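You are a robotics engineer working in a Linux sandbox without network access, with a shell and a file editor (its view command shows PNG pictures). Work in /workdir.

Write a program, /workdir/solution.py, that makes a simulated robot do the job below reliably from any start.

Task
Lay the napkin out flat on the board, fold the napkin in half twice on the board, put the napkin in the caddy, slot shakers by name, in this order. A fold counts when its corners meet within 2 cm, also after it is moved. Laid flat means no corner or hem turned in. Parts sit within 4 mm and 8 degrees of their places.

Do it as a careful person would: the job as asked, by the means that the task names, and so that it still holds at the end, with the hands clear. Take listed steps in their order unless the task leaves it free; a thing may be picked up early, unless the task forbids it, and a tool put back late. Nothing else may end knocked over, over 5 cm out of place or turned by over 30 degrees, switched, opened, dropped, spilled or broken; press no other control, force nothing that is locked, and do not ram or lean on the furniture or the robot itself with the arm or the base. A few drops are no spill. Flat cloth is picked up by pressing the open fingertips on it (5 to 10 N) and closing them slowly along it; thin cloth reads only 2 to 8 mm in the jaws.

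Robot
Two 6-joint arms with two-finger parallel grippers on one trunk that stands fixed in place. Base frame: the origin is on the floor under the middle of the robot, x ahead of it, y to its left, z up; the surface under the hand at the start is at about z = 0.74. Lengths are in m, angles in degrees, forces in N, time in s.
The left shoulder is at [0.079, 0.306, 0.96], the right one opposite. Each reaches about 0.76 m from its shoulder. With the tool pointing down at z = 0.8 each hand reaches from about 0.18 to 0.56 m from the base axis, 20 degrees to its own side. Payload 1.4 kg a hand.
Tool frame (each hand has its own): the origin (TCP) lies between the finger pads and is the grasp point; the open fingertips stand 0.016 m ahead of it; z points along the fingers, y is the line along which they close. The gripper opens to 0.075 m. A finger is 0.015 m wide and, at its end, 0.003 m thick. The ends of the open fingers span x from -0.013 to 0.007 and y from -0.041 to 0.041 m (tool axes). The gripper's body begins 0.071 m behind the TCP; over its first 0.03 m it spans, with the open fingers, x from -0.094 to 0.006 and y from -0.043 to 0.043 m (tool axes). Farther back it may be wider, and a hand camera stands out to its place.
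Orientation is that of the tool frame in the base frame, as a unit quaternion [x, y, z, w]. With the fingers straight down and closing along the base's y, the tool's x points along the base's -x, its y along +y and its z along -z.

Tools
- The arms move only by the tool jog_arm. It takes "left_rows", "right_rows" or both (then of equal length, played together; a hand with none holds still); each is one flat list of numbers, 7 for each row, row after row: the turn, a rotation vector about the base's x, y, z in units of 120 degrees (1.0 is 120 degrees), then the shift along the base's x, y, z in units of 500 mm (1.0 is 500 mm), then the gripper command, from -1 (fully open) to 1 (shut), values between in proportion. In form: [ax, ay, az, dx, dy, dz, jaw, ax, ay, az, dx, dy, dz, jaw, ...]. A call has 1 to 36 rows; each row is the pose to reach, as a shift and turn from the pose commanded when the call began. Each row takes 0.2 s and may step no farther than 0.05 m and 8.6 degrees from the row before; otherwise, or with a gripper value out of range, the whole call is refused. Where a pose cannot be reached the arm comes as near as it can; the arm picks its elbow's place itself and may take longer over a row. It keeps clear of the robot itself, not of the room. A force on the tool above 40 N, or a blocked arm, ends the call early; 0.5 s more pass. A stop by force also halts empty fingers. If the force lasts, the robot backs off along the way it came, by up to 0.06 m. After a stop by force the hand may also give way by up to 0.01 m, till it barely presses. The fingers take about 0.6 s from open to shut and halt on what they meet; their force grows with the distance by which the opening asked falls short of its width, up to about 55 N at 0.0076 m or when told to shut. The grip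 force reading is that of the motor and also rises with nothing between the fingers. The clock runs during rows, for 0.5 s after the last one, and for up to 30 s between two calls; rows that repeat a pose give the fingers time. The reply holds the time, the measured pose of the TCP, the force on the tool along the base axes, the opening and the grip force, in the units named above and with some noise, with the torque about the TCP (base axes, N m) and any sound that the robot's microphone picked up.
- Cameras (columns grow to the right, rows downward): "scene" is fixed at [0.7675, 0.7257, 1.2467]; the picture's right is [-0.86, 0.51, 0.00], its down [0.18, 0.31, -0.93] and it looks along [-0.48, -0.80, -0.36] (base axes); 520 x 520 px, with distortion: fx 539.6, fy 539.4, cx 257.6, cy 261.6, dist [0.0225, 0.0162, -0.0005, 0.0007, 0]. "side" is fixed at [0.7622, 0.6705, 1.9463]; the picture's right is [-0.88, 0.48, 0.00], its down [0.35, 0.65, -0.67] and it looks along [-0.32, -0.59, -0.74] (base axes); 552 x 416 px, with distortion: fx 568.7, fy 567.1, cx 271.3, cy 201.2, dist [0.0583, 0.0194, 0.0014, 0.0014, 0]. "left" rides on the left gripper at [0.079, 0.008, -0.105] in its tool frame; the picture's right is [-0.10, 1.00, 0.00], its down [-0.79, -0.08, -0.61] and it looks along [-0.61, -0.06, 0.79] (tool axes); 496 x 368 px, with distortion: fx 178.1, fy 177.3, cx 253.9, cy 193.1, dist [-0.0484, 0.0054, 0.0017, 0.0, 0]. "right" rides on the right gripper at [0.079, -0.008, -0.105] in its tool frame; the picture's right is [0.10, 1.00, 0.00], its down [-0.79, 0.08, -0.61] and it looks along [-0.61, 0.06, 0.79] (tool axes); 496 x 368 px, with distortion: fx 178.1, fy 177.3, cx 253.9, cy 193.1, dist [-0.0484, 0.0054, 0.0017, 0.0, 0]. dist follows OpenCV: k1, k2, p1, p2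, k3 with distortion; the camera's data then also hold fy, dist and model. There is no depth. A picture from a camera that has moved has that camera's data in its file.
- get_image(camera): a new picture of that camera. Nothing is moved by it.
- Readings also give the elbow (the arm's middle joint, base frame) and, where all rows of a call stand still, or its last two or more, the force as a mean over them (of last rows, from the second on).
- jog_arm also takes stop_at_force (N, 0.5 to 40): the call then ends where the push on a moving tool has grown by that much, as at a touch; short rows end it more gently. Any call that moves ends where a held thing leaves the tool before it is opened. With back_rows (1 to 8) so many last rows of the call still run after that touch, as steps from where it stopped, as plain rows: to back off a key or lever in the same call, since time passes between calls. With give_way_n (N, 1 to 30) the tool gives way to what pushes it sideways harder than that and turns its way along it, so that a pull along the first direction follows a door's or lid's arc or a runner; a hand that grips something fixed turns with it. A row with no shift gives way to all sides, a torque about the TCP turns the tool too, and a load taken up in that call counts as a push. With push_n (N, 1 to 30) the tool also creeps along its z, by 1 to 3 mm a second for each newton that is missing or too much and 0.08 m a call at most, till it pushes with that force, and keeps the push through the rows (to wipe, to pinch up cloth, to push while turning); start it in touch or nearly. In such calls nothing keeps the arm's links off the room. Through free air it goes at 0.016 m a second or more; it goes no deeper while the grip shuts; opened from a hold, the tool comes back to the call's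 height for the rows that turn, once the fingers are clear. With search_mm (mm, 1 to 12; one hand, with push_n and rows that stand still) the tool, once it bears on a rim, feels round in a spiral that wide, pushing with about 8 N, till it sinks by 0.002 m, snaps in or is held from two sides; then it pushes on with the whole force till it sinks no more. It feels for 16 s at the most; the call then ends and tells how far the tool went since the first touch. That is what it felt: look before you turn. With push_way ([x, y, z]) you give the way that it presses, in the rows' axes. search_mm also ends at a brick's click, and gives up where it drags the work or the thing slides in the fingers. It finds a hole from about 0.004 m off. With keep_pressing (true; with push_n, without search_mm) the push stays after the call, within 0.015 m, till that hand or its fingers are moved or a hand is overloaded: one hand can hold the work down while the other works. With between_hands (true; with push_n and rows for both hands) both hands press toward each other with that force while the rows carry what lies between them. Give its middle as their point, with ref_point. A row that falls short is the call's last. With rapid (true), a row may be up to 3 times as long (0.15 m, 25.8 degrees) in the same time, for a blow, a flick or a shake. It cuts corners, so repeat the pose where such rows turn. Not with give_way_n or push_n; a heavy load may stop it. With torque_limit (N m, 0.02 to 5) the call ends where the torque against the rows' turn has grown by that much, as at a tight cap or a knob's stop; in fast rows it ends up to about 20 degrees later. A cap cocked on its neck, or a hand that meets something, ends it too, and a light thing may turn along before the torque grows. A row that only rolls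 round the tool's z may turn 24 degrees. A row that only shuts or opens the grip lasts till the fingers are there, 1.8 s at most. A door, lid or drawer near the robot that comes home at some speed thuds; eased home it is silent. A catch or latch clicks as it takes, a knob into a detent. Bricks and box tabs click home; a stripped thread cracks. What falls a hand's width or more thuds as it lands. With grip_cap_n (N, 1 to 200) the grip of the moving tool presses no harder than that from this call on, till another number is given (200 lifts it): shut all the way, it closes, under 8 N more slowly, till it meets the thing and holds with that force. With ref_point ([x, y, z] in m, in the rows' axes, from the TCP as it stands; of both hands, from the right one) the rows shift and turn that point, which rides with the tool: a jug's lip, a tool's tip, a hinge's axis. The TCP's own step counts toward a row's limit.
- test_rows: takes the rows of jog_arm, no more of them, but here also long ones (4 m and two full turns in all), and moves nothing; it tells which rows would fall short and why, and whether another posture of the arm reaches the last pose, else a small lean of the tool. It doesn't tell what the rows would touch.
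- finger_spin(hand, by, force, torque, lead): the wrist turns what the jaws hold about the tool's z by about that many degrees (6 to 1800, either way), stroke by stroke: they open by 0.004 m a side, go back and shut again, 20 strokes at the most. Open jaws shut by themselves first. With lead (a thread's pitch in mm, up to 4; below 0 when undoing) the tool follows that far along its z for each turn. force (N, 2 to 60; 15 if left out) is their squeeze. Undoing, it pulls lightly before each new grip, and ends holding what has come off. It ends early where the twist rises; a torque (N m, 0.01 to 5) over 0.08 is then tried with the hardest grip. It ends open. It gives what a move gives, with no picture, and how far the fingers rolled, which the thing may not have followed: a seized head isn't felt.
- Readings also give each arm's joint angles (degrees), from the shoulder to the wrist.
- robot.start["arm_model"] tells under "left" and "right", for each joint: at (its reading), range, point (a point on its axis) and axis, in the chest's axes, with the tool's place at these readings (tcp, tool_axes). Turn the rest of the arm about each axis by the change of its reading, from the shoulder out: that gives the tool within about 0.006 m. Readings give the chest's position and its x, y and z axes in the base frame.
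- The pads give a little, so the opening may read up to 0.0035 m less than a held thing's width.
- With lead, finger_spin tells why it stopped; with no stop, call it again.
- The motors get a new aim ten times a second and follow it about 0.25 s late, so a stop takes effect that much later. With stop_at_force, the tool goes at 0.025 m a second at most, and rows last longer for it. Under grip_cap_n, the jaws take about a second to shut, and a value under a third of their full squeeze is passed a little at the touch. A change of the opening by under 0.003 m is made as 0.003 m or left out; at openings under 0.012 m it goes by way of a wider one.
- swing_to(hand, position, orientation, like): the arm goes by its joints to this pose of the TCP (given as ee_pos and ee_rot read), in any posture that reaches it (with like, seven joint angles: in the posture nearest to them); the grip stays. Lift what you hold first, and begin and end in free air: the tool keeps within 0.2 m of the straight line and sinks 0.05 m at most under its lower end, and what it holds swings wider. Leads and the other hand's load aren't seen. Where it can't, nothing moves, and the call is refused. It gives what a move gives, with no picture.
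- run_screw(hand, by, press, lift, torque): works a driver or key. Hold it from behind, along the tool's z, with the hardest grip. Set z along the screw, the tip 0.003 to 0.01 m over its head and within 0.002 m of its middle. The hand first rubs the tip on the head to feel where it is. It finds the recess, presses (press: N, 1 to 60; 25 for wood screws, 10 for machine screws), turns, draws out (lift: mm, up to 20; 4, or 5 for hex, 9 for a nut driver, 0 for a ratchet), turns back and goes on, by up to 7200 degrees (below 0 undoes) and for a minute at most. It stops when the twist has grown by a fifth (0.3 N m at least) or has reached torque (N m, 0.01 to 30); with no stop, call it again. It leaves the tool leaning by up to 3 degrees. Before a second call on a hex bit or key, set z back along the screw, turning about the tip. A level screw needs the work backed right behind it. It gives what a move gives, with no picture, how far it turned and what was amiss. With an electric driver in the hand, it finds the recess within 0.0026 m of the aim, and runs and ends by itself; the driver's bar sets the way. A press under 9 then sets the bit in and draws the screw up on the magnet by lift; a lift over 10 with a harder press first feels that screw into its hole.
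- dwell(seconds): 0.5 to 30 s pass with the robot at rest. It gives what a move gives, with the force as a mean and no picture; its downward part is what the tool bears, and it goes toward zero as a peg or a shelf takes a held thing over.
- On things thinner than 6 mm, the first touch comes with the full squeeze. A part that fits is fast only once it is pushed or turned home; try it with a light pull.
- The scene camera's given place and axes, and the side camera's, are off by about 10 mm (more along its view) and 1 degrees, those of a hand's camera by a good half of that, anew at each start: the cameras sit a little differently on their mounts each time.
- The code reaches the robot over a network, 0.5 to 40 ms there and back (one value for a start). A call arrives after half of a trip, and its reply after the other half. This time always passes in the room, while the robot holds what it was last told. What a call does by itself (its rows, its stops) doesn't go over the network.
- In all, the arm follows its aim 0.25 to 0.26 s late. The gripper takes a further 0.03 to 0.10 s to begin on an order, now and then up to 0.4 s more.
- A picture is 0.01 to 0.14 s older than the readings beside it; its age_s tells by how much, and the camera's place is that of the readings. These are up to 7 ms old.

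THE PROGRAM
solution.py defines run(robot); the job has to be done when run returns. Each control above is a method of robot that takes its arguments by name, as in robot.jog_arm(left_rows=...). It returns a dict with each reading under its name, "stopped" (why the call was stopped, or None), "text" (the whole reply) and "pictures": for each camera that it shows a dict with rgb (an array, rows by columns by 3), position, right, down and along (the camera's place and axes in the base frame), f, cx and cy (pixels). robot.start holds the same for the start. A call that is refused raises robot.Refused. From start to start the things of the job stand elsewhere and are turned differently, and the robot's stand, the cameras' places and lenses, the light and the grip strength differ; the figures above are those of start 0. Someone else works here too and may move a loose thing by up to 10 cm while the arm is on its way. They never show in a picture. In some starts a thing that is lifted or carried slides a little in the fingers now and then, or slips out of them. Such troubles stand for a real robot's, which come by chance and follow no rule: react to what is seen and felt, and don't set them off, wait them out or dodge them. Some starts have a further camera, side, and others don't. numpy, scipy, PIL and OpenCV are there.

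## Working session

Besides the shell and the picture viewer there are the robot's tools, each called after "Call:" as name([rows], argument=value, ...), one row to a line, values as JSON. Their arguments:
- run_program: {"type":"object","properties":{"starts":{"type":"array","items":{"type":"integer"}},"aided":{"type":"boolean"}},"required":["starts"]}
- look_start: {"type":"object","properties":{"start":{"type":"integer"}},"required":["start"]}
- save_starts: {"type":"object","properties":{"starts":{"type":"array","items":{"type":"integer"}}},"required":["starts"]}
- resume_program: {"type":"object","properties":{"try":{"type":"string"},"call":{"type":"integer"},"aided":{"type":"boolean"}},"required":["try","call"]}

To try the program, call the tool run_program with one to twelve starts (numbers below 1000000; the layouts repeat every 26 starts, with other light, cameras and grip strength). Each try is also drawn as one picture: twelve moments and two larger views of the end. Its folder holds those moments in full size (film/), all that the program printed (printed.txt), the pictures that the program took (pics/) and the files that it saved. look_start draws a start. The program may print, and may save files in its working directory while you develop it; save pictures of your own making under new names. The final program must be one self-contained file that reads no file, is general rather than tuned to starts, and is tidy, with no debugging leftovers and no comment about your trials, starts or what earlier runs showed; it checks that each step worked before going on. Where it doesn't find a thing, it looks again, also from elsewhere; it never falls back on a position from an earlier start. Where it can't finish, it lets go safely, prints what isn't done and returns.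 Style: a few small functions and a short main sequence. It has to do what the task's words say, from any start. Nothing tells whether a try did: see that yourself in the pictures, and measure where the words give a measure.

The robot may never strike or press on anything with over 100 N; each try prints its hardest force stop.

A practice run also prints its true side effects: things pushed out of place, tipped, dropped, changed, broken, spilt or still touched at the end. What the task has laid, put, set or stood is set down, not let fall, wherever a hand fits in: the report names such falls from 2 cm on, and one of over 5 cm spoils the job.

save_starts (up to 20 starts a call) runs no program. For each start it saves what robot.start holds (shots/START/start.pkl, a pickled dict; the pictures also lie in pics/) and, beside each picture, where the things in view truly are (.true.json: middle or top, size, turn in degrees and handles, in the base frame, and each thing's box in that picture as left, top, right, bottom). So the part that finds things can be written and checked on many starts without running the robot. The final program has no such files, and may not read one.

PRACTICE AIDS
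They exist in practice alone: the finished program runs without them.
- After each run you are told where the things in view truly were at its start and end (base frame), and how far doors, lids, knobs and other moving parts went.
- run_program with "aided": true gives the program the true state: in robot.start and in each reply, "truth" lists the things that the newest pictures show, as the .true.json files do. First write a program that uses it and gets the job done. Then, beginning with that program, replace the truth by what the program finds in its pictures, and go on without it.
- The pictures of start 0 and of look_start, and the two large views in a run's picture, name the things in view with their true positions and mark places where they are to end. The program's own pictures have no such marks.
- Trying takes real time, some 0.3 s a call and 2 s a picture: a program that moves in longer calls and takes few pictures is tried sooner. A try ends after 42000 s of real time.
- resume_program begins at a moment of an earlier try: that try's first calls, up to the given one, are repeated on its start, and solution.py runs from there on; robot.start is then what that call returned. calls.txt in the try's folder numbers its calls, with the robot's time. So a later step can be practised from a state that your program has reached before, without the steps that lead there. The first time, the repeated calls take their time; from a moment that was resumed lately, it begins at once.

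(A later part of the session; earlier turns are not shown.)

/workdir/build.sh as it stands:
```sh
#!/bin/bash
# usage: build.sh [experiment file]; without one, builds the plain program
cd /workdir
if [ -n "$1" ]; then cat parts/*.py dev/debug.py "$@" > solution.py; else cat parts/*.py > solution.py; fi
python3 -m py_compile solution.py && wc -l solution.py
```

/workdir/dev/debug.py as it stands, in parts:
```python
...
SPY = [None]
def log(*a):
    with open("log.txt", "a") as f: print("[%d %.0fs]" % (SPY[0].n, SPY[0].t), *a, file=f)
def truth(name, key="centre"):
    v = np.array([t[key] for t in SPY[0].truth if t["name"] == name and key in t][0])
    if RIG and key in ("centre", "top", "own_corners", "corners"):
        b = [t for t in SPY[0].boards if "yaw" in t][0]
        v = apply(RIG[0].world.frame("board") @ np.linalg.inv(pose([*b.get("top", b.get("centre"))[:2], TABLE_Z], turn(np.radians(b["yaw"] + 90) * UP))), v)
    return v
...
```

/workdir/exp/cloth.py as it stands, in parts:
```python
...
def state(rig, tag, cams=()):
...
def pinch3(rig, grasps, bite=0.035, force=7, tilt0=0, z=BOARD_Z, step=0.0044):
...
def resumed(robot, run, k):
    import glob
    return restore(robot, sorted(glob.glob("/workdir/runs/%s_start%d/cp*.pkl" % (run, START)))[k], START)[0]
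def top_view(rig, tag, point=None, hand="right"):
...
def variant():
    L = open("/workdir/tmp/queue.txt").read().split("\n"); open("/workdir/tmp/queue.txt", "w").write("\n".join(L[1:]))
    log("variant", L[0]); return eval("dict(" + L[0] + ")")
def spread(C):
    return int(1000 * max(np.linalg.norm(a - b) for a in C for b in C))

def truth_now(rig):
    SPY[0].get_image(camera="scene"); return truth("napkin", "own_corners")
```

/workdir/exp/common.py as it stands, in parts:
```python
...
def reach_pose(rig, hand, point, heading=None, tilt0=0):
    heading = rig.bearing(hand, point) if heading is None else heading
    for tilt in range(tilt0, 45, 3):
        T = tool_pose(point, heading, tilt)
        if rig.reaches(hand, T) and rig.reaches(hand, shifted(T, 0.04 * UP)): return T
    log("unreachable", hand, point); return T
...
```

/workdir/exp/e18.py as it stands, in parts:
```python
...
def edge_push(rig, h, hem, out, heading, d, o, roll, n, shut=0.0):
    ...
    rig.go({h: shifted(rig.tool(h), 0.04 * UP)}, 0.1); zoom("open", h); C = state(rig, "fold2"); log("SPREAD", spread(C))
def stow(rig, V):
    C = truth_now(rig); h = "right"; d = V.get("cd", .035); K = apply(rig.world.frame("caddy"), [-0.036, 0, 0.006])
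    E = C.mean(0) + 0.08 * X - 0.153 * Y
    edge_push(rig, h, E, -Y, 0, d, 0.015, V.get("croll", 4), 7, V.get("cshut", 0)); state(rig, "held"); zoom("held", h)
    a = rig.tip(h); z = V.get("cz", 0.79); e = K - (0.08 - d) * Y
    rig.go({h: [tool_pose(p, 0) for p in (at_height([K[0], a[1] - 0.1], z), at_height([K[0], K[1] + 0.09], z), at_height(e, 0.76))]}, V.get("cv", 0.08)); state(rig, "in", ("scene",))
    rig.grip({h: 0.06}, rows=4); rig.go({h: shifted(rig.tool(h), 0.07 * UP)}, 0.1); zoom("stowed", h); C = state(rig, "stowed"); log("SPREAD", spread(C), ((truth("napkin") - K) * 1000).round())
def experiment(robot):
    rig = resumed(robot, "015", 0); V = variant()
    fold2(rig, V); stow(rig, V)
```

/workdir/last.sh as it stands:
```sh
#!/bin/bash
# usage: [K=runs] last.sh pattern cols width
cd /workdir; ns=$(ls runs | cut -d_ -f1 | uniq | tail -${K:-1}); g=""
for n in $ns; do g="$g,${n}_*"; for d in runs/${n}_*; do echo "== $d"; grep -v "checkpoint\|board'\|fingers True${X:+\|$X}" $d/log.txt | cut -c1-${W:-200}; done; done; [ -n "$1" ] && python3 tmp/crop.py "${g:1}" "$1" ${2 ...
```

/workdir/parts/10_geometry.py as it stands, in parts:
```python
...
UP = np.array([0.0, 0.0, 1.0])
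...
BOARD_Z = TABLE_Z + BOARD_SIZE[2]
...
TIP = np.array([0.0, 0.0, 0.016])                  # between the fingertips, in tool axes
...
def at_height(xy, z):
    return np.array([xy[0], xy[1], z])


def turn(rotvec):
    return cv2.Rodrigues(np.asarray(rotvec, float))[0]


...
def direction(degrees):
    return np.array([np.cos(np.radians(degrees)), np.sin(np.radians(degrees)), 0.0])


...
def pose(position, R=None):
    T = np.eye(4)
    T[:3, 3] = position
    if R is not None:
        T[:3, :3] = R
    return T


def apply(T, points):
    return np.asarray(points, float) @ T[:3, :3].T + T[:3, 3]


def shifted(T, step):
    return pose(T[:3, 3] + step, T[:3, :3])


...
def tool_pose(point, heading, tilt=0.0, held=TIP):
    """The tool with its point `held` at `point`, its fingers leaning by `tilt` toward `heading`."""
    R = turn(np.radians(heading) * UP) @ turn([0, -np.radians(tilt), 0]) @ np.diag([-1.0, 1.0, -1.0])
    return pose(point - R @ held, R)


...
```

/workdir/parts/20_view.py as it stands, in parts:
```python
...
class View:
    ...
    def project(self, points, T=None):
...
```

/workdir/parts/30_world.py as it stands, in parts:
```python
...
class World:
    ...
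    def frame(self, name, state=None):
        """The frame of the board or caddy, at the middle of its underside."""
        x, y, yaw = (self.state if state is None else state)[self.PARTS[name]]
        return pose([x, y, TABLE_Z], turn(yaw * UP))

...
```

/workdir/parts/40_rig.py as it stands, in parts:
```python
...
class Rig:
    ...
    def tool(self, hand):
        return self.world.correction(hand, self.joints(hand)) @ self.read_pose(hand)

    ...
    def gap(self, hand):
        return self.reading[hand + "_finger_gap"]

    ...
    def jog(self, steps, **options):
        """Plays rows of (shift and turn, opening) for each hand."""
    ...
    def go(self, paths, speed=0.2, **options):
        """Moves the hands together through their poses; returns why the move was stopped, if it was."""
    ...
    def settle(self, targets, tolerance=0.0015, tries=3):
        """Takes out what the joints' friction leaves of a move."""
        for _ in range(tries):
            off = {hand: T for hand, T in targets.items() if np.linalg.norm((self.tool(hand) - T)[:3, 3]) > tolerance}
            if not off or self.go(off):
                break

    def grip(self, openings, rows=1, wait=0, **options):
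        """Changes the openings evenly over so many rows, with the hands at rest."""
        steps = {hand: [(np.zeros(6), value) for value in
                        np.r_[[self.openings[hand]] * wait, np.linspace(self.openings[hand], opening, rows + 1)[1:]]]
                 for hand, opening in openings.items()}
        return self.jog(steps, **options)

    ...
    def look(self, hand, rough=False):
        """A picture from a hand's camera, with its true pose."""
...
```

```bash
cd /workdir; K=3 W=150 ./last.sh 's*' 4 280
```

```text
== runs/043_start25
[0 0s] variant shut=.005,dx=-.006
[5 145s] touch [-1. -1.  7.] shut [ 1. -6.  6.] 0.0051 0.0 tilt 4
[8 151s] @down [[-94, -161, 1], [-95, 157, 1], [-104, 158, 2], [-98, -153, 1]] sides [318, 9, 311, 9] diag [319, 310] open 0.51 top 18
[8 151s] 0.0051 0.0
[12 154s] @fold2 [[-95, -162, 1], [-97, 151, 1], [-105, 152, 2], [-98, -154, 1]] sides [313, 8, 306, 9] diag [314, 305] open 0.51 top 18
[12 154s] SPREAD 314
[19 165s] touch [1. 0. 7.] shut [ 3. -8.  6.] 0.0022 21.2 tilt 4
[21 166s] @held [[-73, -168, 1], [-96, 151, 1], [-105, 151, 2], [-83, -161, 5]] sides [320, 9, 313, 13] diag [321, 312] open 0.48 top 23
[24 170s] @in [[-133, -413, -15], [-113, -101, 1], [-125, -104, 2], [-130, -412, -12]] sides [313, 12, 308, 4] diag [310, 312] open 0.47 top 14
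[28 173s] @stowed [[-144, -410, -15], [-113, -101, 1], [-125, -104, 2], [-140, -413, -15]] sides [311, 12, 310, 5] diag [307, 313] open 0.49 top 15
[28 173s] SPREAD 313 [  2. 100.  11.]
== runs/044_start25
[0 0s] variant shut=.0035,dx=-.006,d=.04,cshut=.007
[5 146s] touch [ 0. -0.  7.] shut [ 1. -3.  6.] 0.003 2.4 tilt 4
[8 152s] @down [[-104, 135, 31], [-95, 158, 1], [-104, 159, 2], [-78, 150, 15]] sides [39, 9, 30, 34] diag [38, 23] open 0.27 top 36
[8 152s] 0.003 2.2
[12 155s] @fold2 [[-115, 131, 10], [-96, 154, 1], [-104, 156, 2], [-80, 148, 6]] sides [31, 8, 26, 39] diag [28, 18] open 0.27 top 26
[12 155s] SPREAD 39
[19 164s] touch [1. 1. 7.] shut [ 3. -8.  8.] 0.0072 8.3 tilt 4
[20 166s] STOPPED stopped in row 2 (right hand): the held thing left the tool; the commanded pose is now the measured one
[21 166s] @held [[-115, 129, 9], [-94, 156, 1], [-102, 158, 2], [-79, 148, 5]] sides [35, 8, 25, 41] diag [33, 17] open 0.26 top 25
[24 172s] @in [[-143, -272, -13], [-98, -235, 4], [-106, -235, 9], [-91, -247, -7]] sides [61, 9, 25, 58] diag [57, 18] open 0.28 top 9
[28 175s] @stowed [[-144, -272, -13], [-98, -236, 4], [-106, -235, 9], [-91, -247, -7]] sides [61, 9, 25, 59] diag [57, 17] open 0.29 top 9
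[28 175s] SPREAD 60 [ 5. 33.  4.]
== runs/045_start25
[0 0s] variant d=.05,dx=-.006,f=.5,cd=.045
[8 148s] touch [0. 0. 7.] shut [ 1. -6.  6.] 0.0026 26.8 tilt 4
[11 154s] @down [[-93, 76, 6], [-95, 159, 1], [-104, 160, 2], [-101, 91, 17]] sides [83, 9, 71, 20] diag [85, 70] open 0.27 top 48
[11 154s] 0.0024 26.9
[15 157s] @fold2 [[-109, 152, 20], [-95, 159, 1], [-103, 162, 1], [-113, 160, 6]] sides [25, 9, 11, 17] diag [22, 19] open 0.27 top 20
[15 157s] SPREAD 24
[23 168s] touch [2. 2. 8.] shut [ 6. -3.  7.] 0.0026 22.6 tilt 4
[25 169s] @held [[-123, 144, 15], [-106, 162, 1], [-113, 164, 1], [-122, 161, 4]] sides [28, 7, 10, 20] diag [26, 16] open 0.25 top 30
[28 175s] @in [[-156, -274, -1], [-132, -241, -15], [-139, -241, -14], [-146, -249, -15]] sides [43, 7, 11, 30] diag [39, 16] open 0.27 top 14
[32 179s] @stowed [[-158, -265, 0], [-134, -235, -15], [-141, -235, -14], [-148, -240, -14]] sides [41, 7, 9, 30] diag [37, 15] open 0.27 top 6
[32 179s] SPREAD 41 [-8. 44.  4.]
```

View /workdir/tmp/m.png

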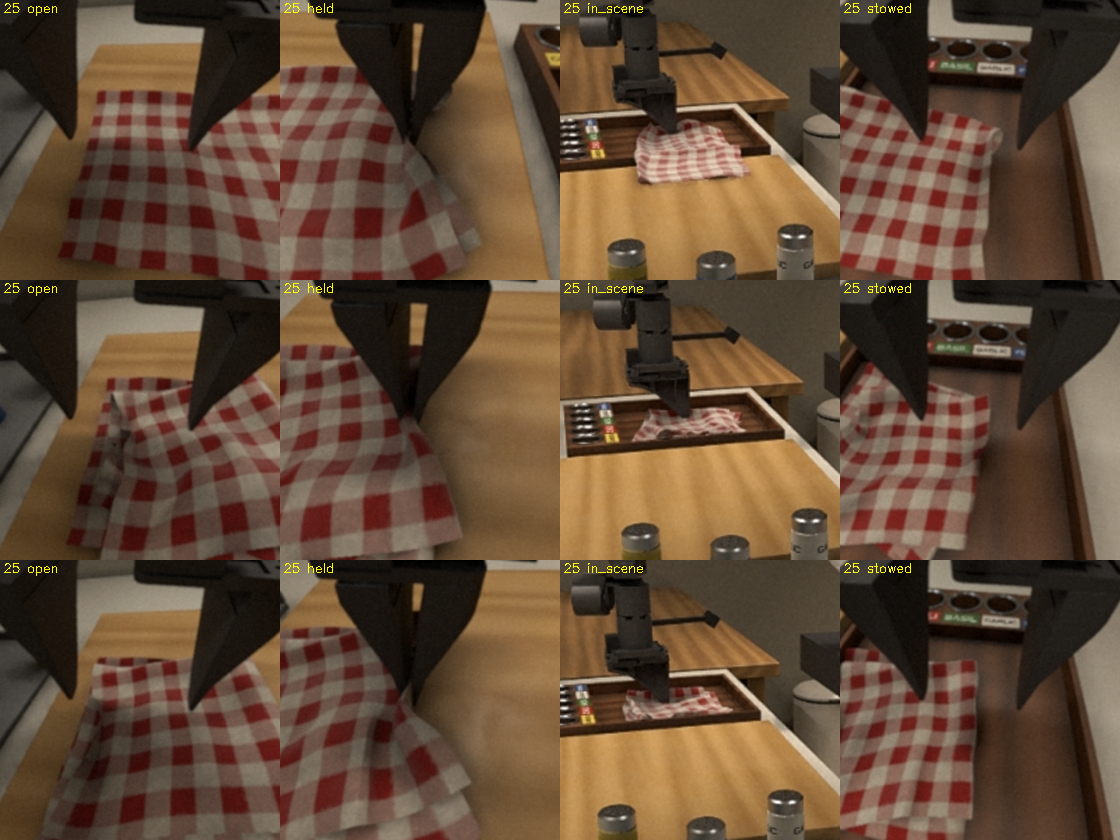

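```bash
cd /workdir; cat > exp/e19.py <<'E'
def rolled(T, axis, deg):
    tip = apply(T, TIP); R = turn(np.radians(deg) * np.asarray(axis)) @ T[:3, :3]; return pose(tip - R @ TIP, R)
def zoom(tag, h):
    im = SPY[0].get_image(camera=h)["pictures"][h]["rgb"][150:290, 180:320]
    im = 255 * (im / 255.) ** 0.6
    cv2.imwrite("s%03d_%s.png" % (SPY[0].n, tag), im[::-1, ::-1, ::-1])
def experiment(robot):
    V = variant(); rig = resumed(robot, V["run"], 0)
    C = truth_now(rig); h = V["h"]; d, o = V["d"], 0.012; n = 7
    if h == "right": hem, out = (C[0] + C[3]) / 2 + 0.07 * X, -Y
    else: hem, out = C.mean(0) + 0.07 * X + 0.003 * Y, Y
    b = d + o; axis = np.cross(UP, out)
    T = rolled(reach_pose(rig, h, at_height(hem + (o - d) / 2 * out, BOARD_Z), 0), axis, V["roll"]); rig.openings[h] = b
    rig.go({h: [shifted(T, 0.08 * UP), shifted(T, 0.03 * UP)]}); rig.go({h: shifted(T, 0.014 * UP)}, 0.1); rig.settle({h: shifted(T, 0.014 * UP)})
    rig.grip({h: b}, rows=7, push_n=n, push_way=[0, 0, -1]); zoom("touch", h)
    for a, e in ((b, 0.038), (0.038, 0.026), (0.026, 0.014), (0.014, 0)):
        ops = list(np.linspace(a, e, int((a - e) / 0.004) + 1)) + [e]
        rig.jog({h: [(np.r_[-out * (a - o_) / 2, 0, 0, 0], o_) for o_ in ops]}, push_n=n, push_way=[0, 0, -1]); zoom("gap%d" % (1000 * rig.gap(h)), h)
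        log(((rig.tip(h) - at_height(hem - d * out, BOARD_Z)) * 1000).round(), rig.gap(h))
    rig.go({h: shifted(rig.tool(h), 0.02 * UP)}, 0.05); zoom("lifted", h); state(rig, "held")
E
./build.sh exp/common.py exp/cloth.py exp/e19.py; printf 'run="015",h="right",d=.045,roll=4\nrun="039",h="left",d=.045,roll=6\n' > tmp/queue.txt
```

```text
760 solution.py
```

Call:
resume_program(try="015_start25", call=78, aided=true)

```text
start 25: the program ran to its end; ended at 150 s after 16 calls; force stops 0; side effects: napkin is still touched; picture: runs/046_start25/film.png
truly, at the start (base frame, m): napkin middle [0.479, -0.06, 0.775], its own corners [[0.634, -0.089, 0.776], [0.557, 0.084, 0.763], [0.371, -0.084, 0.763], [0.416, -0.204, 0.763]], 44% lying open; board top [0.462, -0.062, 0.762], turned -91.0 degrees; caddy top [0.403, -0.42, 0.746], turned -90.0 degrees; cheese shaker middle [0.543, 0.182, 0.788], turned -176.0 degrees; chili shaker middle [0.274, 0.321, 0.778], turned 86.0 degrees; basil shaker middle [0.51, 0.323, 0.788], turned -107.0 degrees; garlic shaker middle [0.382, 0.192, 0.788], turned 72.0 degrees; fennel shaker middle [0.469, 0.234, 0.788], turned 12.0 degrees; board middle [0.462, -0.062, 0.751], turned -91.0 degrees; shaker stand middle [0.467, 0.263, 0.753], turned -93.0 degrees; caddy middle [0.439, -0.42, 0.755], turned -90.0 degrees
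truly, at the end (base frame, m): napkin middle [0.436, -0.055, 0.765], its own corners [[0.387, -0.221, 0.763], [0.367, 0.096, 0.763], [0.358, 0.097, 0.764], [0.383, -0.211, 0.764]], 48% lying open; board top [0.462, -0.062, 0.762], turned -91.0 degrees; cheese shaker middle [0.543, 0.182, 0.788], turned -176.0 degrees; chili shaker middle [0.274, 0.321, 0.778], turned 86.0 degrees; basil shaker middle [0.51, 0.323, 0.788], turned -107.0 degrees; garlic shaker middle [0.382, 0.192, 0.788], turned 72.0 degrees; fennel shaker middle [0.469, 0.234, 0.788], turned 12.0 degrees; board middle [0.462, -0.062, 0.751], turned -91.0 degrees; caddy middle [0.439, -0.42, 0.755], turned -90.0 degrees; shaker stand middle [0.467, 0.263, 0.753], turned -93.0 degrees
[ WARN:0@18.984] global loadsave.cpp:1063 imwrite_ Unsupported depth image for selected encoder is fallbacked to CV_8U.
```

Call:
resume_program(try="039_start25", call=97, aided=true)

```text
start 25: the program ran to its end; ended at 174 s after 16 calls; force stops 0; side effects: napkin is still touched; picture: runs/047_start25/film.png
truly, at the start (base frame, m): napkin middle [0.479, -0.06, 0.775], its own corners [[0.634, -0.089, 0.776], [0.557, 0.084, 0.763], [0.371, -0.084, 0.763], [0.416, -0.204, 0.763]], 44% lying open; board top [0.462, -0.062, 0.762], turned -91.0 degrees; caddy top [0.403, -0.42, 0.746], turned -90.0 degrees; cheese shaker middle [0.543, 0.182, 0.788], turned -176.0 degrees; chili shaker middle [0.274, 0.321, 0.778], turned 86.0 degrees; basil shaker middle [0.51, 0.323, 0.788], turned -107.0 degrees; garlic shaker middle [0.382, 0.192, 0.788], turned 72.0 degrees; fennel shaker middle [0.469, 0.234, 0.788], turned 12.0 degrees; board middle [0.462, -0.062, 0.751], turned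 -91.0 degrees; shaker stand middle [0.467, 0.263, 0.753], turned -93.0 degrees; caddy middle [0.439, -0.42, 0.755], turned -90.0 degrees
truly, at the end (base frame, m): napkin middle [0.435, 0.004, 0.767], its own corners [[0.38, 0.059, 0.802], [0.397, 0.089, 0.763], [0.389, 0.094, 0.764], [0.383, 0.06, 0.807]], 25% lying open; board top [0.462, -0.062, 0.762], turned -91.0 degrees; caddy top [0.403, -0.42, 0.746], turned -90.0 degrees; cheese shaker middle [0.543, 0.182, 0.788], turned -176.0 degrees; chili shaker middle [0.274, 0.321, 0.778], turned 86.0 degrees; basil shaker middle [0.51, 0.323, 0.788], turned -107.0 degrees; garlic shaker middle [0.382, 0.192, 0.788], turned 72.0 degrees; fennel shaker middle [0.469, 0.234, 0.788], turned 12.0 degrees; board middle [0.462, -0.062, 0.751], turned -91.0 degrees; shaker stand middle [0.467, 0.263, 0.753], turned -93.0 degrees; caddy middle [0.439, -0.42, 0.755], turned -90.0 degrees
[ WARN:0@31.492] global loadsave.cpp:1063 imwrite_ Unsupported depth image for selected encoder is fallbacked to CV_8U.
```

```bash
cd /workdir; K=2 W=150 ./last.sh 's*' 4 350
```

```text
== runs/046_start25
[0 0s] variant run="015",h="right",d=.045,roll=4
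[7 143s] [  1. -31.   6.] 0.0378
[9 145s] [  1. -19.   6.] 0.0261
[11 147s] [  1. -11.   6.] 0.0141
[13 149s] [ 1. -3.  6.] 0.0026
[16 150s] @held [[-75, -159, 1], [-95, 158, 1], [-104, 159, 2], [-79, -149, 2]] sides [318, 9, 309, 11] diag [319, 307] open 0.48 top 23
== runs/047_start25
[0 0s] variant run="039",h="left",d=.045,roll=6
[7 168s] [ 0. 28.  2.] 0.0382
[9 170s] [ 2. 16.  2.] 0.0258
[11 172s] [3. 7. 2.] 0.0125
[13 173s] [4. 2. 2.] 0.0037
[16 174s] @held [[-82, 121, 40], [-64, 151, 1], [-72, 156, 2], [-79, 122, 45]] sides [52, 9, 55, 6] diag [52, 55] open 0.25 top 45
```

View /workdir/tmp/m.png

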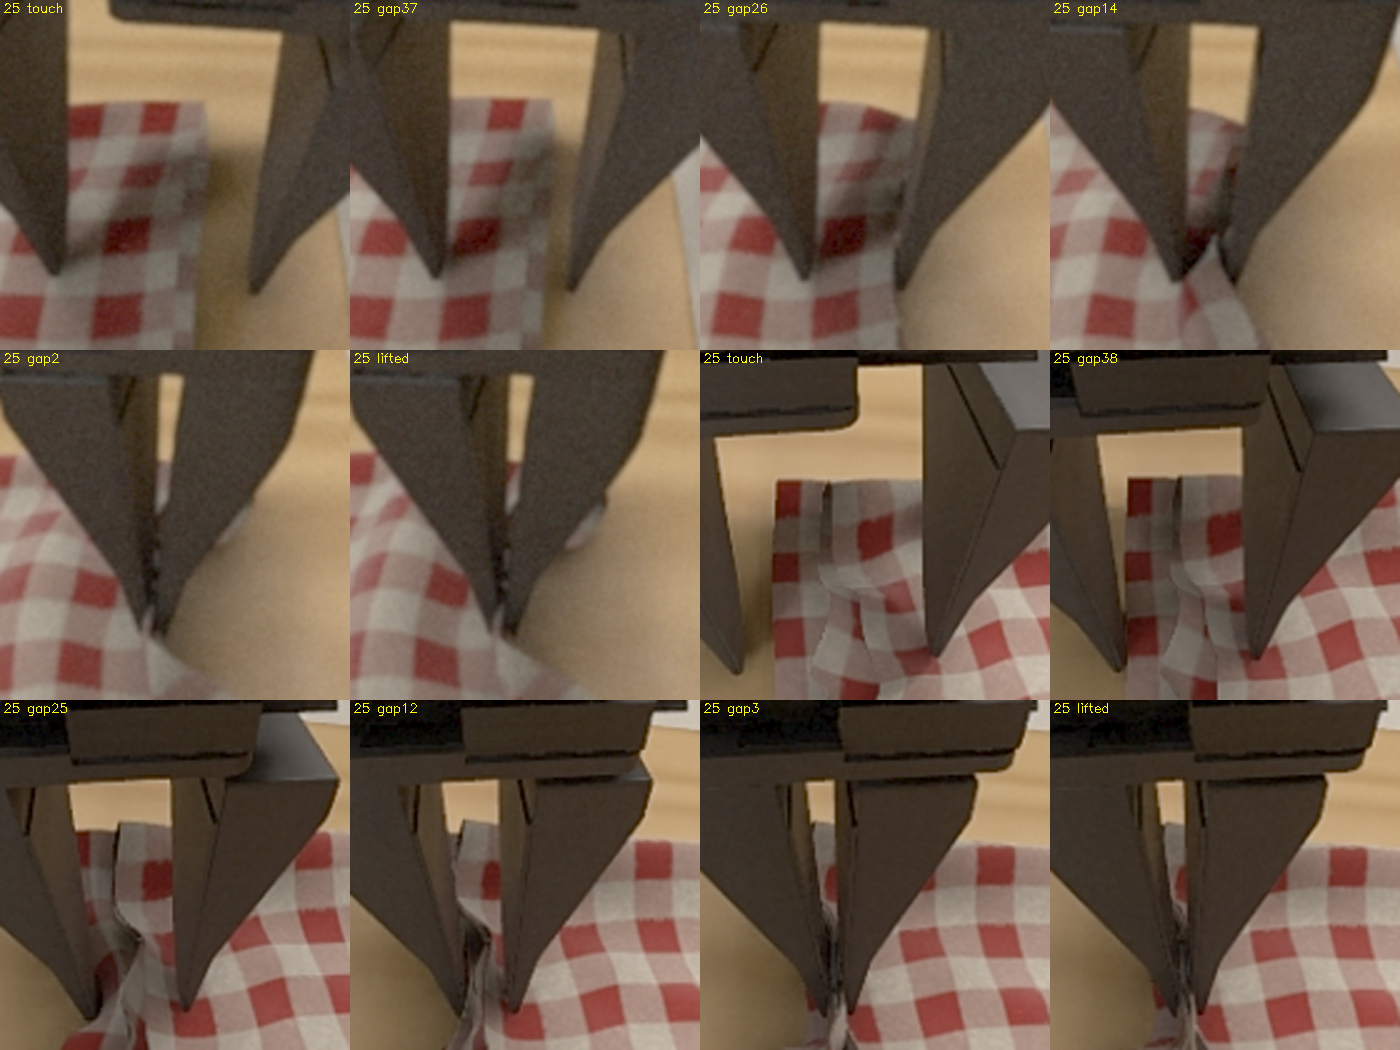

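```bash
cd /workdir; cat > exp/e20.py <<'E'
def side_look(rig, h, point, heading, tag, tilt=0, back=0.0, z=0.05, r=55):
    rig.openings[h] = 0.075
    rig.go({h: tool_pose(at_height(point, BOARD_Z + z) - back * direction(heading), heading, tilt)})
    v = rig.look(h); im = np.clip(v.rgb, 0, 255).astype(np.uint8)[..., ::-1].copy()
    u = np.clip(v.project(point).astype(int), r, [495 - r, 367 - r]); im = cv2.resize(im, None, fx=4, fy=4, interpolation=cv2.INTER_CUBIC)
    for p in v.project(truth("napkin", "own_corners")): cv2.circle(im, tuple(int(k) for k in (p + .5) * 4), 3, (0, 255, 0), 1)
    u *= 4; cv2.imwrite("s%03d_%s.png" % (SPY[0].n, tag), im[u[1] - 4 * r:u[1] + 4 * r, u[0] - 4 * r:u[0] + 4 * r][::-1, ::-1])
def experiment(robot):
    rig = resumed(robot, "011", 1)
    C = state(rig, "begin"); h = "right"
    side_look(rig, h, C[0], 0, "a", 25, 0.01, 0.03)
    side_look(rig, h, C[0], 70, "b", 35, 0.01, 0.03)
    p = at_height(C[0] - 0.008 * X + 0.008 * Y, BOARD_Z); rig.openings[h] = 0.0
    rig.go({h: [tool_pose(p + 0.06 * UP, 0, 10), tool_pose(p + 0.02 * UP, 0, 10)]}, 0.1)
    rig.grip({h: 0.0}, rows=15, push_n=7, push_way=[0, 0, -1]); state(rig, "pressed")
    rig.go({h: tool_pose(p + 0.06 * UP, 0, 10)}, 0.1); state(rig, "lifted")
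    side_look(rig, h, C[0], 70, "c", 35, 0.01, 0.03)
    p = at_height((C[0] + C[3]) / 2 + 0.016 * Y, BOARD_Z)
    for k in range(2):
        pinch3(rig, {h: (p, 90, 0 * X)}, 0.036); SPY[0].dwell(seconds=5)
        rig.grip({h: 0.075}, rows=5); side_look(rig, h, p, 80, "d", 35, 0.01, 0.035); state(rig, "after pinch")
E
./build.sh exp/common.py exp/cloth.py exp/e20.py
```

```text
761 solution.py
```

Call:
resume_program(try="011_start25", call=55, aided=true)

```text
start 25: the program ran to its end; ended at 165 s after 35 calls; force stops 0; side effects: napkin is still touched; picture: runs/048_start25/film.png
truly, at the start (base frame, m): napkin middle [0.479, -0.06, 0.775], its own corners [[0.634, -0.089, 0.776], [0.557, 0.084, 0.763], [0.371, -0.084, 0.763], [0.416, -0.204, 0.763]], 44% lying open; board top [0.462, -0.062, 0.762], turned -91.0 degrees; caddy top [0.403, -0.42, 0.746], turned -90.0 degrees; cheese shaker middle [0.543, 0.182, 0.788], turned -176.0 degrees; chili shaker middle [0.274, 0.321, 0.778], turned 86.0 degrees; basil shaker middle [0.51, 0.323, 0.788], turned -107.0 degrees; garlic shaker middle [0.382, 0.192, 0.788], turned 72.0 degrees; fennel shaker middle [0.469, 0.234, 0.788], turned 12.0 degrees; board middle [0.462, -0.062, 0.751], turned -91.0 degrees; shaker stand middle [0.467, 0.263, 0.753], turned -93.0 degrees; caddy middle [0.439, -0.42, 0.755], turned -90.0 degrees
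truly, at the end (base frame, m): napkin middle [0.434, -0.078, 0.765], its own corners [[0.538, -0.268, 0.769], [0.611, 0.043, 0.763], [0.301, 0.094, 0.763], [0.302, -0.22, 0.763]], 90% lying open; board top [0.462, -0.062, 0.762], turned -91.0 degrees; caddy top [0.403, -0.42, 0.746], turned -90.0 degrees; cheese shaker middle [0.543, 0.182, 0.788], turned -176.0 degrees; chili shaker middle [0.274, 0.321, 0.778], turned 86.0 degrees; basil shaker middle [0.51, 0.323, 0.788], turned -107.0 degrees; garlic shaker middle [0.382, 0.192, 0.788], turned 72.0 degrees; fennel shaker middle [0.469, 0.234, 0.788], turned 12.0 degrees; board middle [0.462, -0.062, 0.751], turned -91.0 degrees; caddy middle [0.439, -0.42, 0.755], turned -90.0 degrees; shaker stand middle [0.467, 0.263, 0.753], turned -93.0 degrees
```

```bash
cd /workdir; K=1 W=150 ./last.sh 's*' 5 280
```

```text
== runs/048_start25
[1 0s] @begin [[127, -176, 11], [150, 140, 1], [-163, 154, 1], [-172, -144, 1]] sides [317, 314, 298, 302] diag [440, 430] open 0.96 top 12
[8 116s] @pressed [[137, -174, 6], [149, 141, 1], [-165, 152, 1], [-172, -148, 1]] sides [315, 314, 300, 310] diag [444, 432] open 0.97 top 11
[10 117s] @lifted [[132, -175, 9], [149, 141, 1], [-165, 152, 1], [-172, -148, 1]] sides [317, 314, 300, 305] diag [442, 432] open 0.97 top 11
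[20 136s] pinch right tilt 0 touch [ 3. -0.  5.] shut [ 2. -1.  5.] (0.0021, 13.4) then 0.0021 13.5
[25 146s] @after pinch [[109, -189, 8], [149, 126, 1], [-164, 155, 1], [-154, -158, 1]] sides [318, 314, 313, 265] diag [439, 415] open 0.93 top 23
[30 156s] pinch right tilt 0 touch [1. 1. 5.] shut [ 2. -1.  4.] (0.0018, 51.3) then 0.0018 50.6
[35 164s] @after pinch [[75, -206, 7], [150, 104, 1], [-160, 157, 1], [-161, -157, 1]] sides [320, 314, 314, 241] diag [433, 406] open 0.9 top 30
```

View /workdir/tmp/m.png

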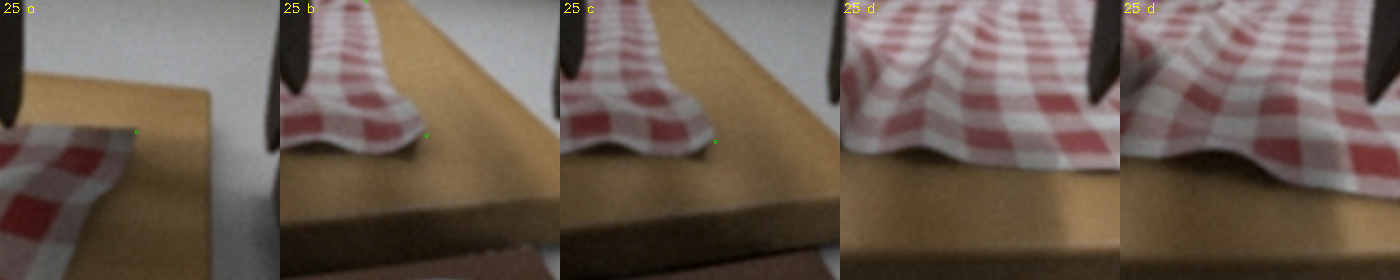

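```bash
cd /workdir; python3 - <<'E'
s=open('exp/e18.py').read()
s=s[:s.index('def stow')]+'''def stow(rig, V):
    C = truth_now(rig); h = "right"; d = V.get("cd", .035); K = apply(rig.world.frame("caddy"), [-0.036, 0, 0.006])
    O = C[1:3].mean(0) + 0.151 * X - 0.151 * Y; u = direction(-45)
    edge_push(rig, h, O, u, 45, d, 0.015, V.get("croll", 4), 7, V.get("cshut", 0)); state(rig, "held"); zoom("held", h)
    L = 0.222 - d; a = at_height(rig.tip(h), BOARD_Z); c = a - L * u; e = K - 0.111 * u
    arc = lambda c, an, k=1.0: tool_pose(c + L * np.cos(np.radians(an)) * u + (0.01 + k * L * np.sin(np.radians(an))) * UP, 45)
    if V.get("lift", 1):
        rig.go({h: [tool_pose(a + 0.1 * UP, 45), tool_pose(at_height(a - 0.05 * u, 1.0), 45)]}, 0.1); state(rig, "hang", ("scene",))
        rig.go({h: [tool_pose(at_height(e, 1.0), 45)]}, 0.1); state(rig, "over")
        rig.go({h: [arc(e, 85, 0.97), arc(e, 65, 0.93), arc(e, 45, 0.9), arc(e, 20, 0.9), arc(e, 0)]}, 0.08)
    else:
        rig.go({h: [tool_pose(at_height(a, 0.79), 45), tool_pose(at_height(K - 0.06 * X + 0.12 * Y, 0.795), 20), tool_pose(at_height(K - 0.02 * X + 0.02 * Y, 0.78), 35), arc(e, 0)]}, 0.08)
    state(rig, "in", ("scene",))
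    rig.grip({h: 0.06}, rows=4); rig.go({h: shifted(rig.tool(h), 0.07 * UP)}, 0.1); top_view(rig, "stowed", K); C = state(rig, "stowed"); log("SPREAD", spread(C), ((truth("napkin") - K) * 1000).round())
def experiment(robot):
    V = variant(); rig = resumed(robot, "039", 0)
    stow(rig, V)
'''
open('exp/e21.py','w').write(s)
E
./build.sh exp/common.py exp/cloth.py exp/e21.py; printf 'cd=.035\ncd=.035,lift=0\ncd=.05\n' > tmp/queue.txt
```

```text
780 solution.py
```

Call:
resume_program(try="039_start25", call=97, aided=true)

```text
start 25: the program ran to its end; ended at 194 s after 20 calls; force stops 0; side effects: napkin is still touched; picture: runs/049_start25/film.png
truly, at the start (base frame, m): napkin middle [0.479, -0.06, 0.775], its own corners [[0.634, -0.089, 0.776], [0.557, 0.084, 0.763], [0.371, -0.084, 0.763], [0.416, -0.204, 0.763]], 44% lying open; board top [0.462, -0.062, 0.762], turned -91.0 degrees; caddy top [0.403, -0.42, 0.746], turned -90.0 degrees; cheese shaker middle [0.543, 0.182, 0.788], turned -176.0 degrees; chili shaker middle [0.274, 0.321, 0.778], turned 86.0 degrees; basil shaker middle [0.51, 0.323, 0.788], turned -107.0 degrees; garlic shaker middle [0.382, 0.192, 0.788], turned 72.0 degrees; fennel shaker middle [0.469, 0.234, 0.788], turned 12.0 degrees; board middle [0.462, -0.062, 0.751], turned -91.0 degrees; shaker stand middle [0.467, 0.263, 0.753], turned -93.0 degrees; caddy middle [0.439, -0.42, 0.755], turned -90.0 degrees
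truly, at the end (base frame, m): napkin middle [0.368, -0.419, 0.839], its own corners [[0.357, -0.437, 0.767], [0.307, -0.407, 0.747], [0.331, -0.386, 0.747], [0.364, -0.417, 0.747]], 10% lying open; board top [0.462, -0.062, 0.762], turned -91.0 degrees; caddy top [0.402, -0.42, 0.746], turned -90.0 degrees; cheese shaker middle [0.543, 0.182, 0.788], turned -176.0 degrees; chili shaker middle [0.274, 0.321, 0.778], turned 86.0 degrees; basil shaker middle [0.51, 0.323, 0.788], turned -107.0 degrees; garlic shaker middle [0.382, 0.192, 0.788], turned 72.0 degrees; fennel shaker middle [0.469, 0.234, 0.788], turned 12.0 degrees; caddy middle [0.439, -0.42, 0.755], turned -90.0 degrees; shaker stand middle [0.467, 0.263, 0.753], turned -93.0 degrees; board middle [0.462, -0.062, 0.751], turned -91.0 degrees
```

Call:
resume_program(try="039_start25", call=97, aided=true)

```text
start 25: the program ran to its end; ended at 196 s after 18 calls; force stops 0; side effects: none; picture: runs/050_start25/film.png
truly, at the start (base frame, m): napkin middle [0.479, -0.06, 0.775], its own corners [[0.634, -0.089, 0.776], [0.557, 0.084, 0.763], [0.371, -0.084, 0.763], [0.416, -0.204, 0.763]], 44% lying open; board top [0.462, -0.062, 0.762], turned -91.0 degrees; caddy top [0.403, -0.42, 0.746], turned -90.0 degrees; cheese shaker middle [0.543, 0.182, 0.788], turned -176.0 degrees; chili shaker middle [0.274, 0.321, 0.778], turned 86.0 degrees; basil shaker middle [0.51, 0.323, 0.788], turned -107.0 degrees; garlic shaker middle [0.382, 0.192, 0.788], turned 72.0 degrees; fennel shaker middle [0.469, 0.234, 0.788], turned 12.0 degrees; board middle [0.462, -0.062, 0.751], turned -91.0 degrees; shaker stand middle [0.467, 0.263, 0.753], turned -93.0 degrees; caddy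 middle [0.439, -0.42, 0.755], turned -90.0 degrees
truly, at the end (base frame, m): napkin middle [0.375, -0.403, 0.75], its own corners [[0.319, -0.326, 0.76], [0.303, -0.32, 0.747], [0.301, -0.315, 0.753], [0.32, -0.316, 0.758]], 27% lying open; board top [0.462, -0.062, 0.762], turned -91.0 degrees; caddy top [0.403, -0.42, 0.746], turned -90.0 degrees; cheese shaker middle [0.543, 0.182, 0.788], turned -176.0 degrees; chili shaker middle [0.274, 0.321, 0.778], turned 86.0 degrees; basil shaker middle [0.51, 0.323, 0.788], turned -107.0 degrees; garlic shaker middle [0.382, 0.192, 0.788], turned 72.0 degrees; fennel shaker middle [0.469, 0.234, 0.788], turned 12.0 degrees; caddy middle [0.439, -0.42, 0.755], turned -90.0 degrees; shaker stand middle [0.467, 0.263, 0.753], turned -93.0 degrees; board middle [0.462, -0.062, 0.751], turned -91.0 degrees
```

Call:
resume_program(try="039_start25", call=97, aided=true)

```text
start 25: the program ran to its end; ended at 190 s after 19 calls; force stops 0; side effects: none; picture: runs/051_start25/film.png
truly, at the start (base frame, m): napkin middle [0.479, -0.06, 0.775], its own corners [[0.634, -0.089, 0.776], [0.557, 0.084, 0.763], [0.371, -0.084, 0.763], [0.416, -0.204, 0.763]], 44% lying open; board top [0.462, -0.062, 0.762], turned -91.0 degrees; caddy top [0.403, -0.42, 0.746], turned -90.0 degrees; cheese shaker middle [0.543, 0.182, 0.788], turned -176.0 degrees; chili shaker middle [0.274, 0.321, 0.778], turned 86.0 degrees; basil shaker middle [0.51, 0.323, 0.788], turned -107.0 degrees; garlic shaker middle [0.382, 0.192, 0.788], turned 72.0 degrees; fennel shaker middle [0.469, 0.234, 0.788], turned 12.0 degrees; board middle [0.462, -0.062, 0.751], turned -91.0 degrees; shaker stand middle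 [0.467, 0.263, 0.753], turned -93.0 degrees; caddy middle [0.439, -0.42, 0.755], turned -90.0 degrees
truly, at the end (base frame, m): napkin middle [0.391, -0.422, 0.757], its own corners [[0.323, -0.393, 0.754], [0.3, -0.424, 0.754], [0.311, -0.387, 0.75], [0.322, -0.371, 0.757]], 19% lying open; board top [0.462, -0.062, 0.762], turned -91.0 degrees; caddy top [0.402, -0.42, 0.746], turned -90.0 degrees; cheese shaker middle [0.543, 0.182, 0.788], turned -176.0 degrees; chili shaker middle [0.274, 0.321, 0.778], turned 86.0 degrees; basil shaker middle [0.51, 0.323, 0.788], turned -107.0 degrees; garlic shaker middle [0.382, 0.192, 0.788], turned 72.0 degrees; fennel shaker middle [0.469, 0.234, 0.788], turned 12.0 degrees; caddy middle [0.439, -0.42, 0.755], turned -90.0 degrees; shaker stand middle [0.467, 0.263, 0.753], turned -93.0 degrees; board middle [0.462, -0.062, 0.751], turned -91.0 degrees
```

```bash
cd /workdir; K=3 W=150 ./last.sh 's*held,s*in_*,s*top' 3 280
```

```text
== runs/049_start25
[0 0s] variant cd=.035
[6 171s] touch [-2. -1.  9.] shut [13. -2.  9.] 0.0026 22.1 tilt 16
[8 172s] @held [[-79, 144, 15], [-92, 153, 1], [-100, 155, 3], [-83, 158, 18]] sides [21, 8, 23, 15] diag [27, 20] open 0.26 top 32
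[11 175s] @hang [[-24, 74, 46], [-33, 23, 12], [-37, 24, 5], [-8, 79, 29]] sides [62, 8, 67, 24] diag [66, 64] open 0.1 top 235
[13 179s] @over [[-151, -317, 73], [-184, -346, 51], [-185, -346, 42], [-146, -321, 57]] sides [49, 9, 49, 17] diag [54, 46] open 0.11 top 252
[15 184s] @in [[-128, -368, -10], [-168, -394, -15], [-176, -391, -15], [-131, -355, -14]] sides [49, 9, 58, 14] diag [54, 54] open 0.17 top 22
[20 194s] @stowed [[-106, -375, 5], [-156, -344, -15], [-132, -324, -15], [-99, -355, -15]] sides [62, 32, 45, 29] diag [61, 58] open 0.1 top 185
[20 194s] SPREAD 61 [-33.   3.  93.]
== runs/050_start25
[0 0s] variant cd=.035,lift=0
[8 172s] touch [0. 1. 9.] shut [14. -0.  9.] 0.0024 27.1 tilt 16
[10 173s] @held [[-77, 144, 16], [-91, 152, 1], [-99, 155, 3], [-83, 157, 19]] sides [22, 9, 23, 15] diag [28, 20] open 0.26 top 26
[13 181s] @in [[-129, -273, -3], [-150, -263, -15], [-152, -259, -9], [-132, -261, -3]] sides [26, 7, 21, 12] diag [27, 22] open 0.26 top 23
[18 196s] @stowed [[-144, -264, -2], [-160, -257, -15], [-162, -252, -9], [-143, -254, -4]] sides [21, 8, 20, 10] diag [22, 21] open 0.27 top 7
[18 196s] SPREAD 22 [-26.  19.   4.]
== runs/051_start25
[0 0s] variant cd=.05
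[5 171s] touch [-1.  0.  9.] shut [16.  2.  9.] 0.0029 17.5 tilt 16
[7 172s] @held [[-83, 145, 15], [-93, 154, 1], [-101, 155, 3], [-84, 159, 19]] sides [19, 8, 24, 15] diag [24, 21] open 0.24 top 27
[10 175s] @hang [[-6, 97, 59], [-16, 70, 28], [3, 78, 30], [-3, 109, 49]] sides [42, 21, 37, 16] diag [36, 46] open 0.09 top 236
[12 179s] @over [[-144, -292, 78], [-173, -317, 59], [-141, -314, 53], [-142, -281, 65]] sides [43, 33, 35, 17] diag [33, 48] open 0.1 top 258
[14 184s] @in [[-125, -338, -7], [-153, -367, -8], [-135, -333, -5], [-124, -317, -5]] sides [41, 39, 19, 21] diag [11, 59] open 0.18 top 21
[19 190s] @stowed [[-140, -330, -8], [-164, -361, -8], [-152, -324, -12], [-141, -308, -5]] sides [39, 39, 21, 22] diag [14, 57] open 0.19 top 24
[19 190s] SPREAD 57 [-11.  -0.  11.]
```

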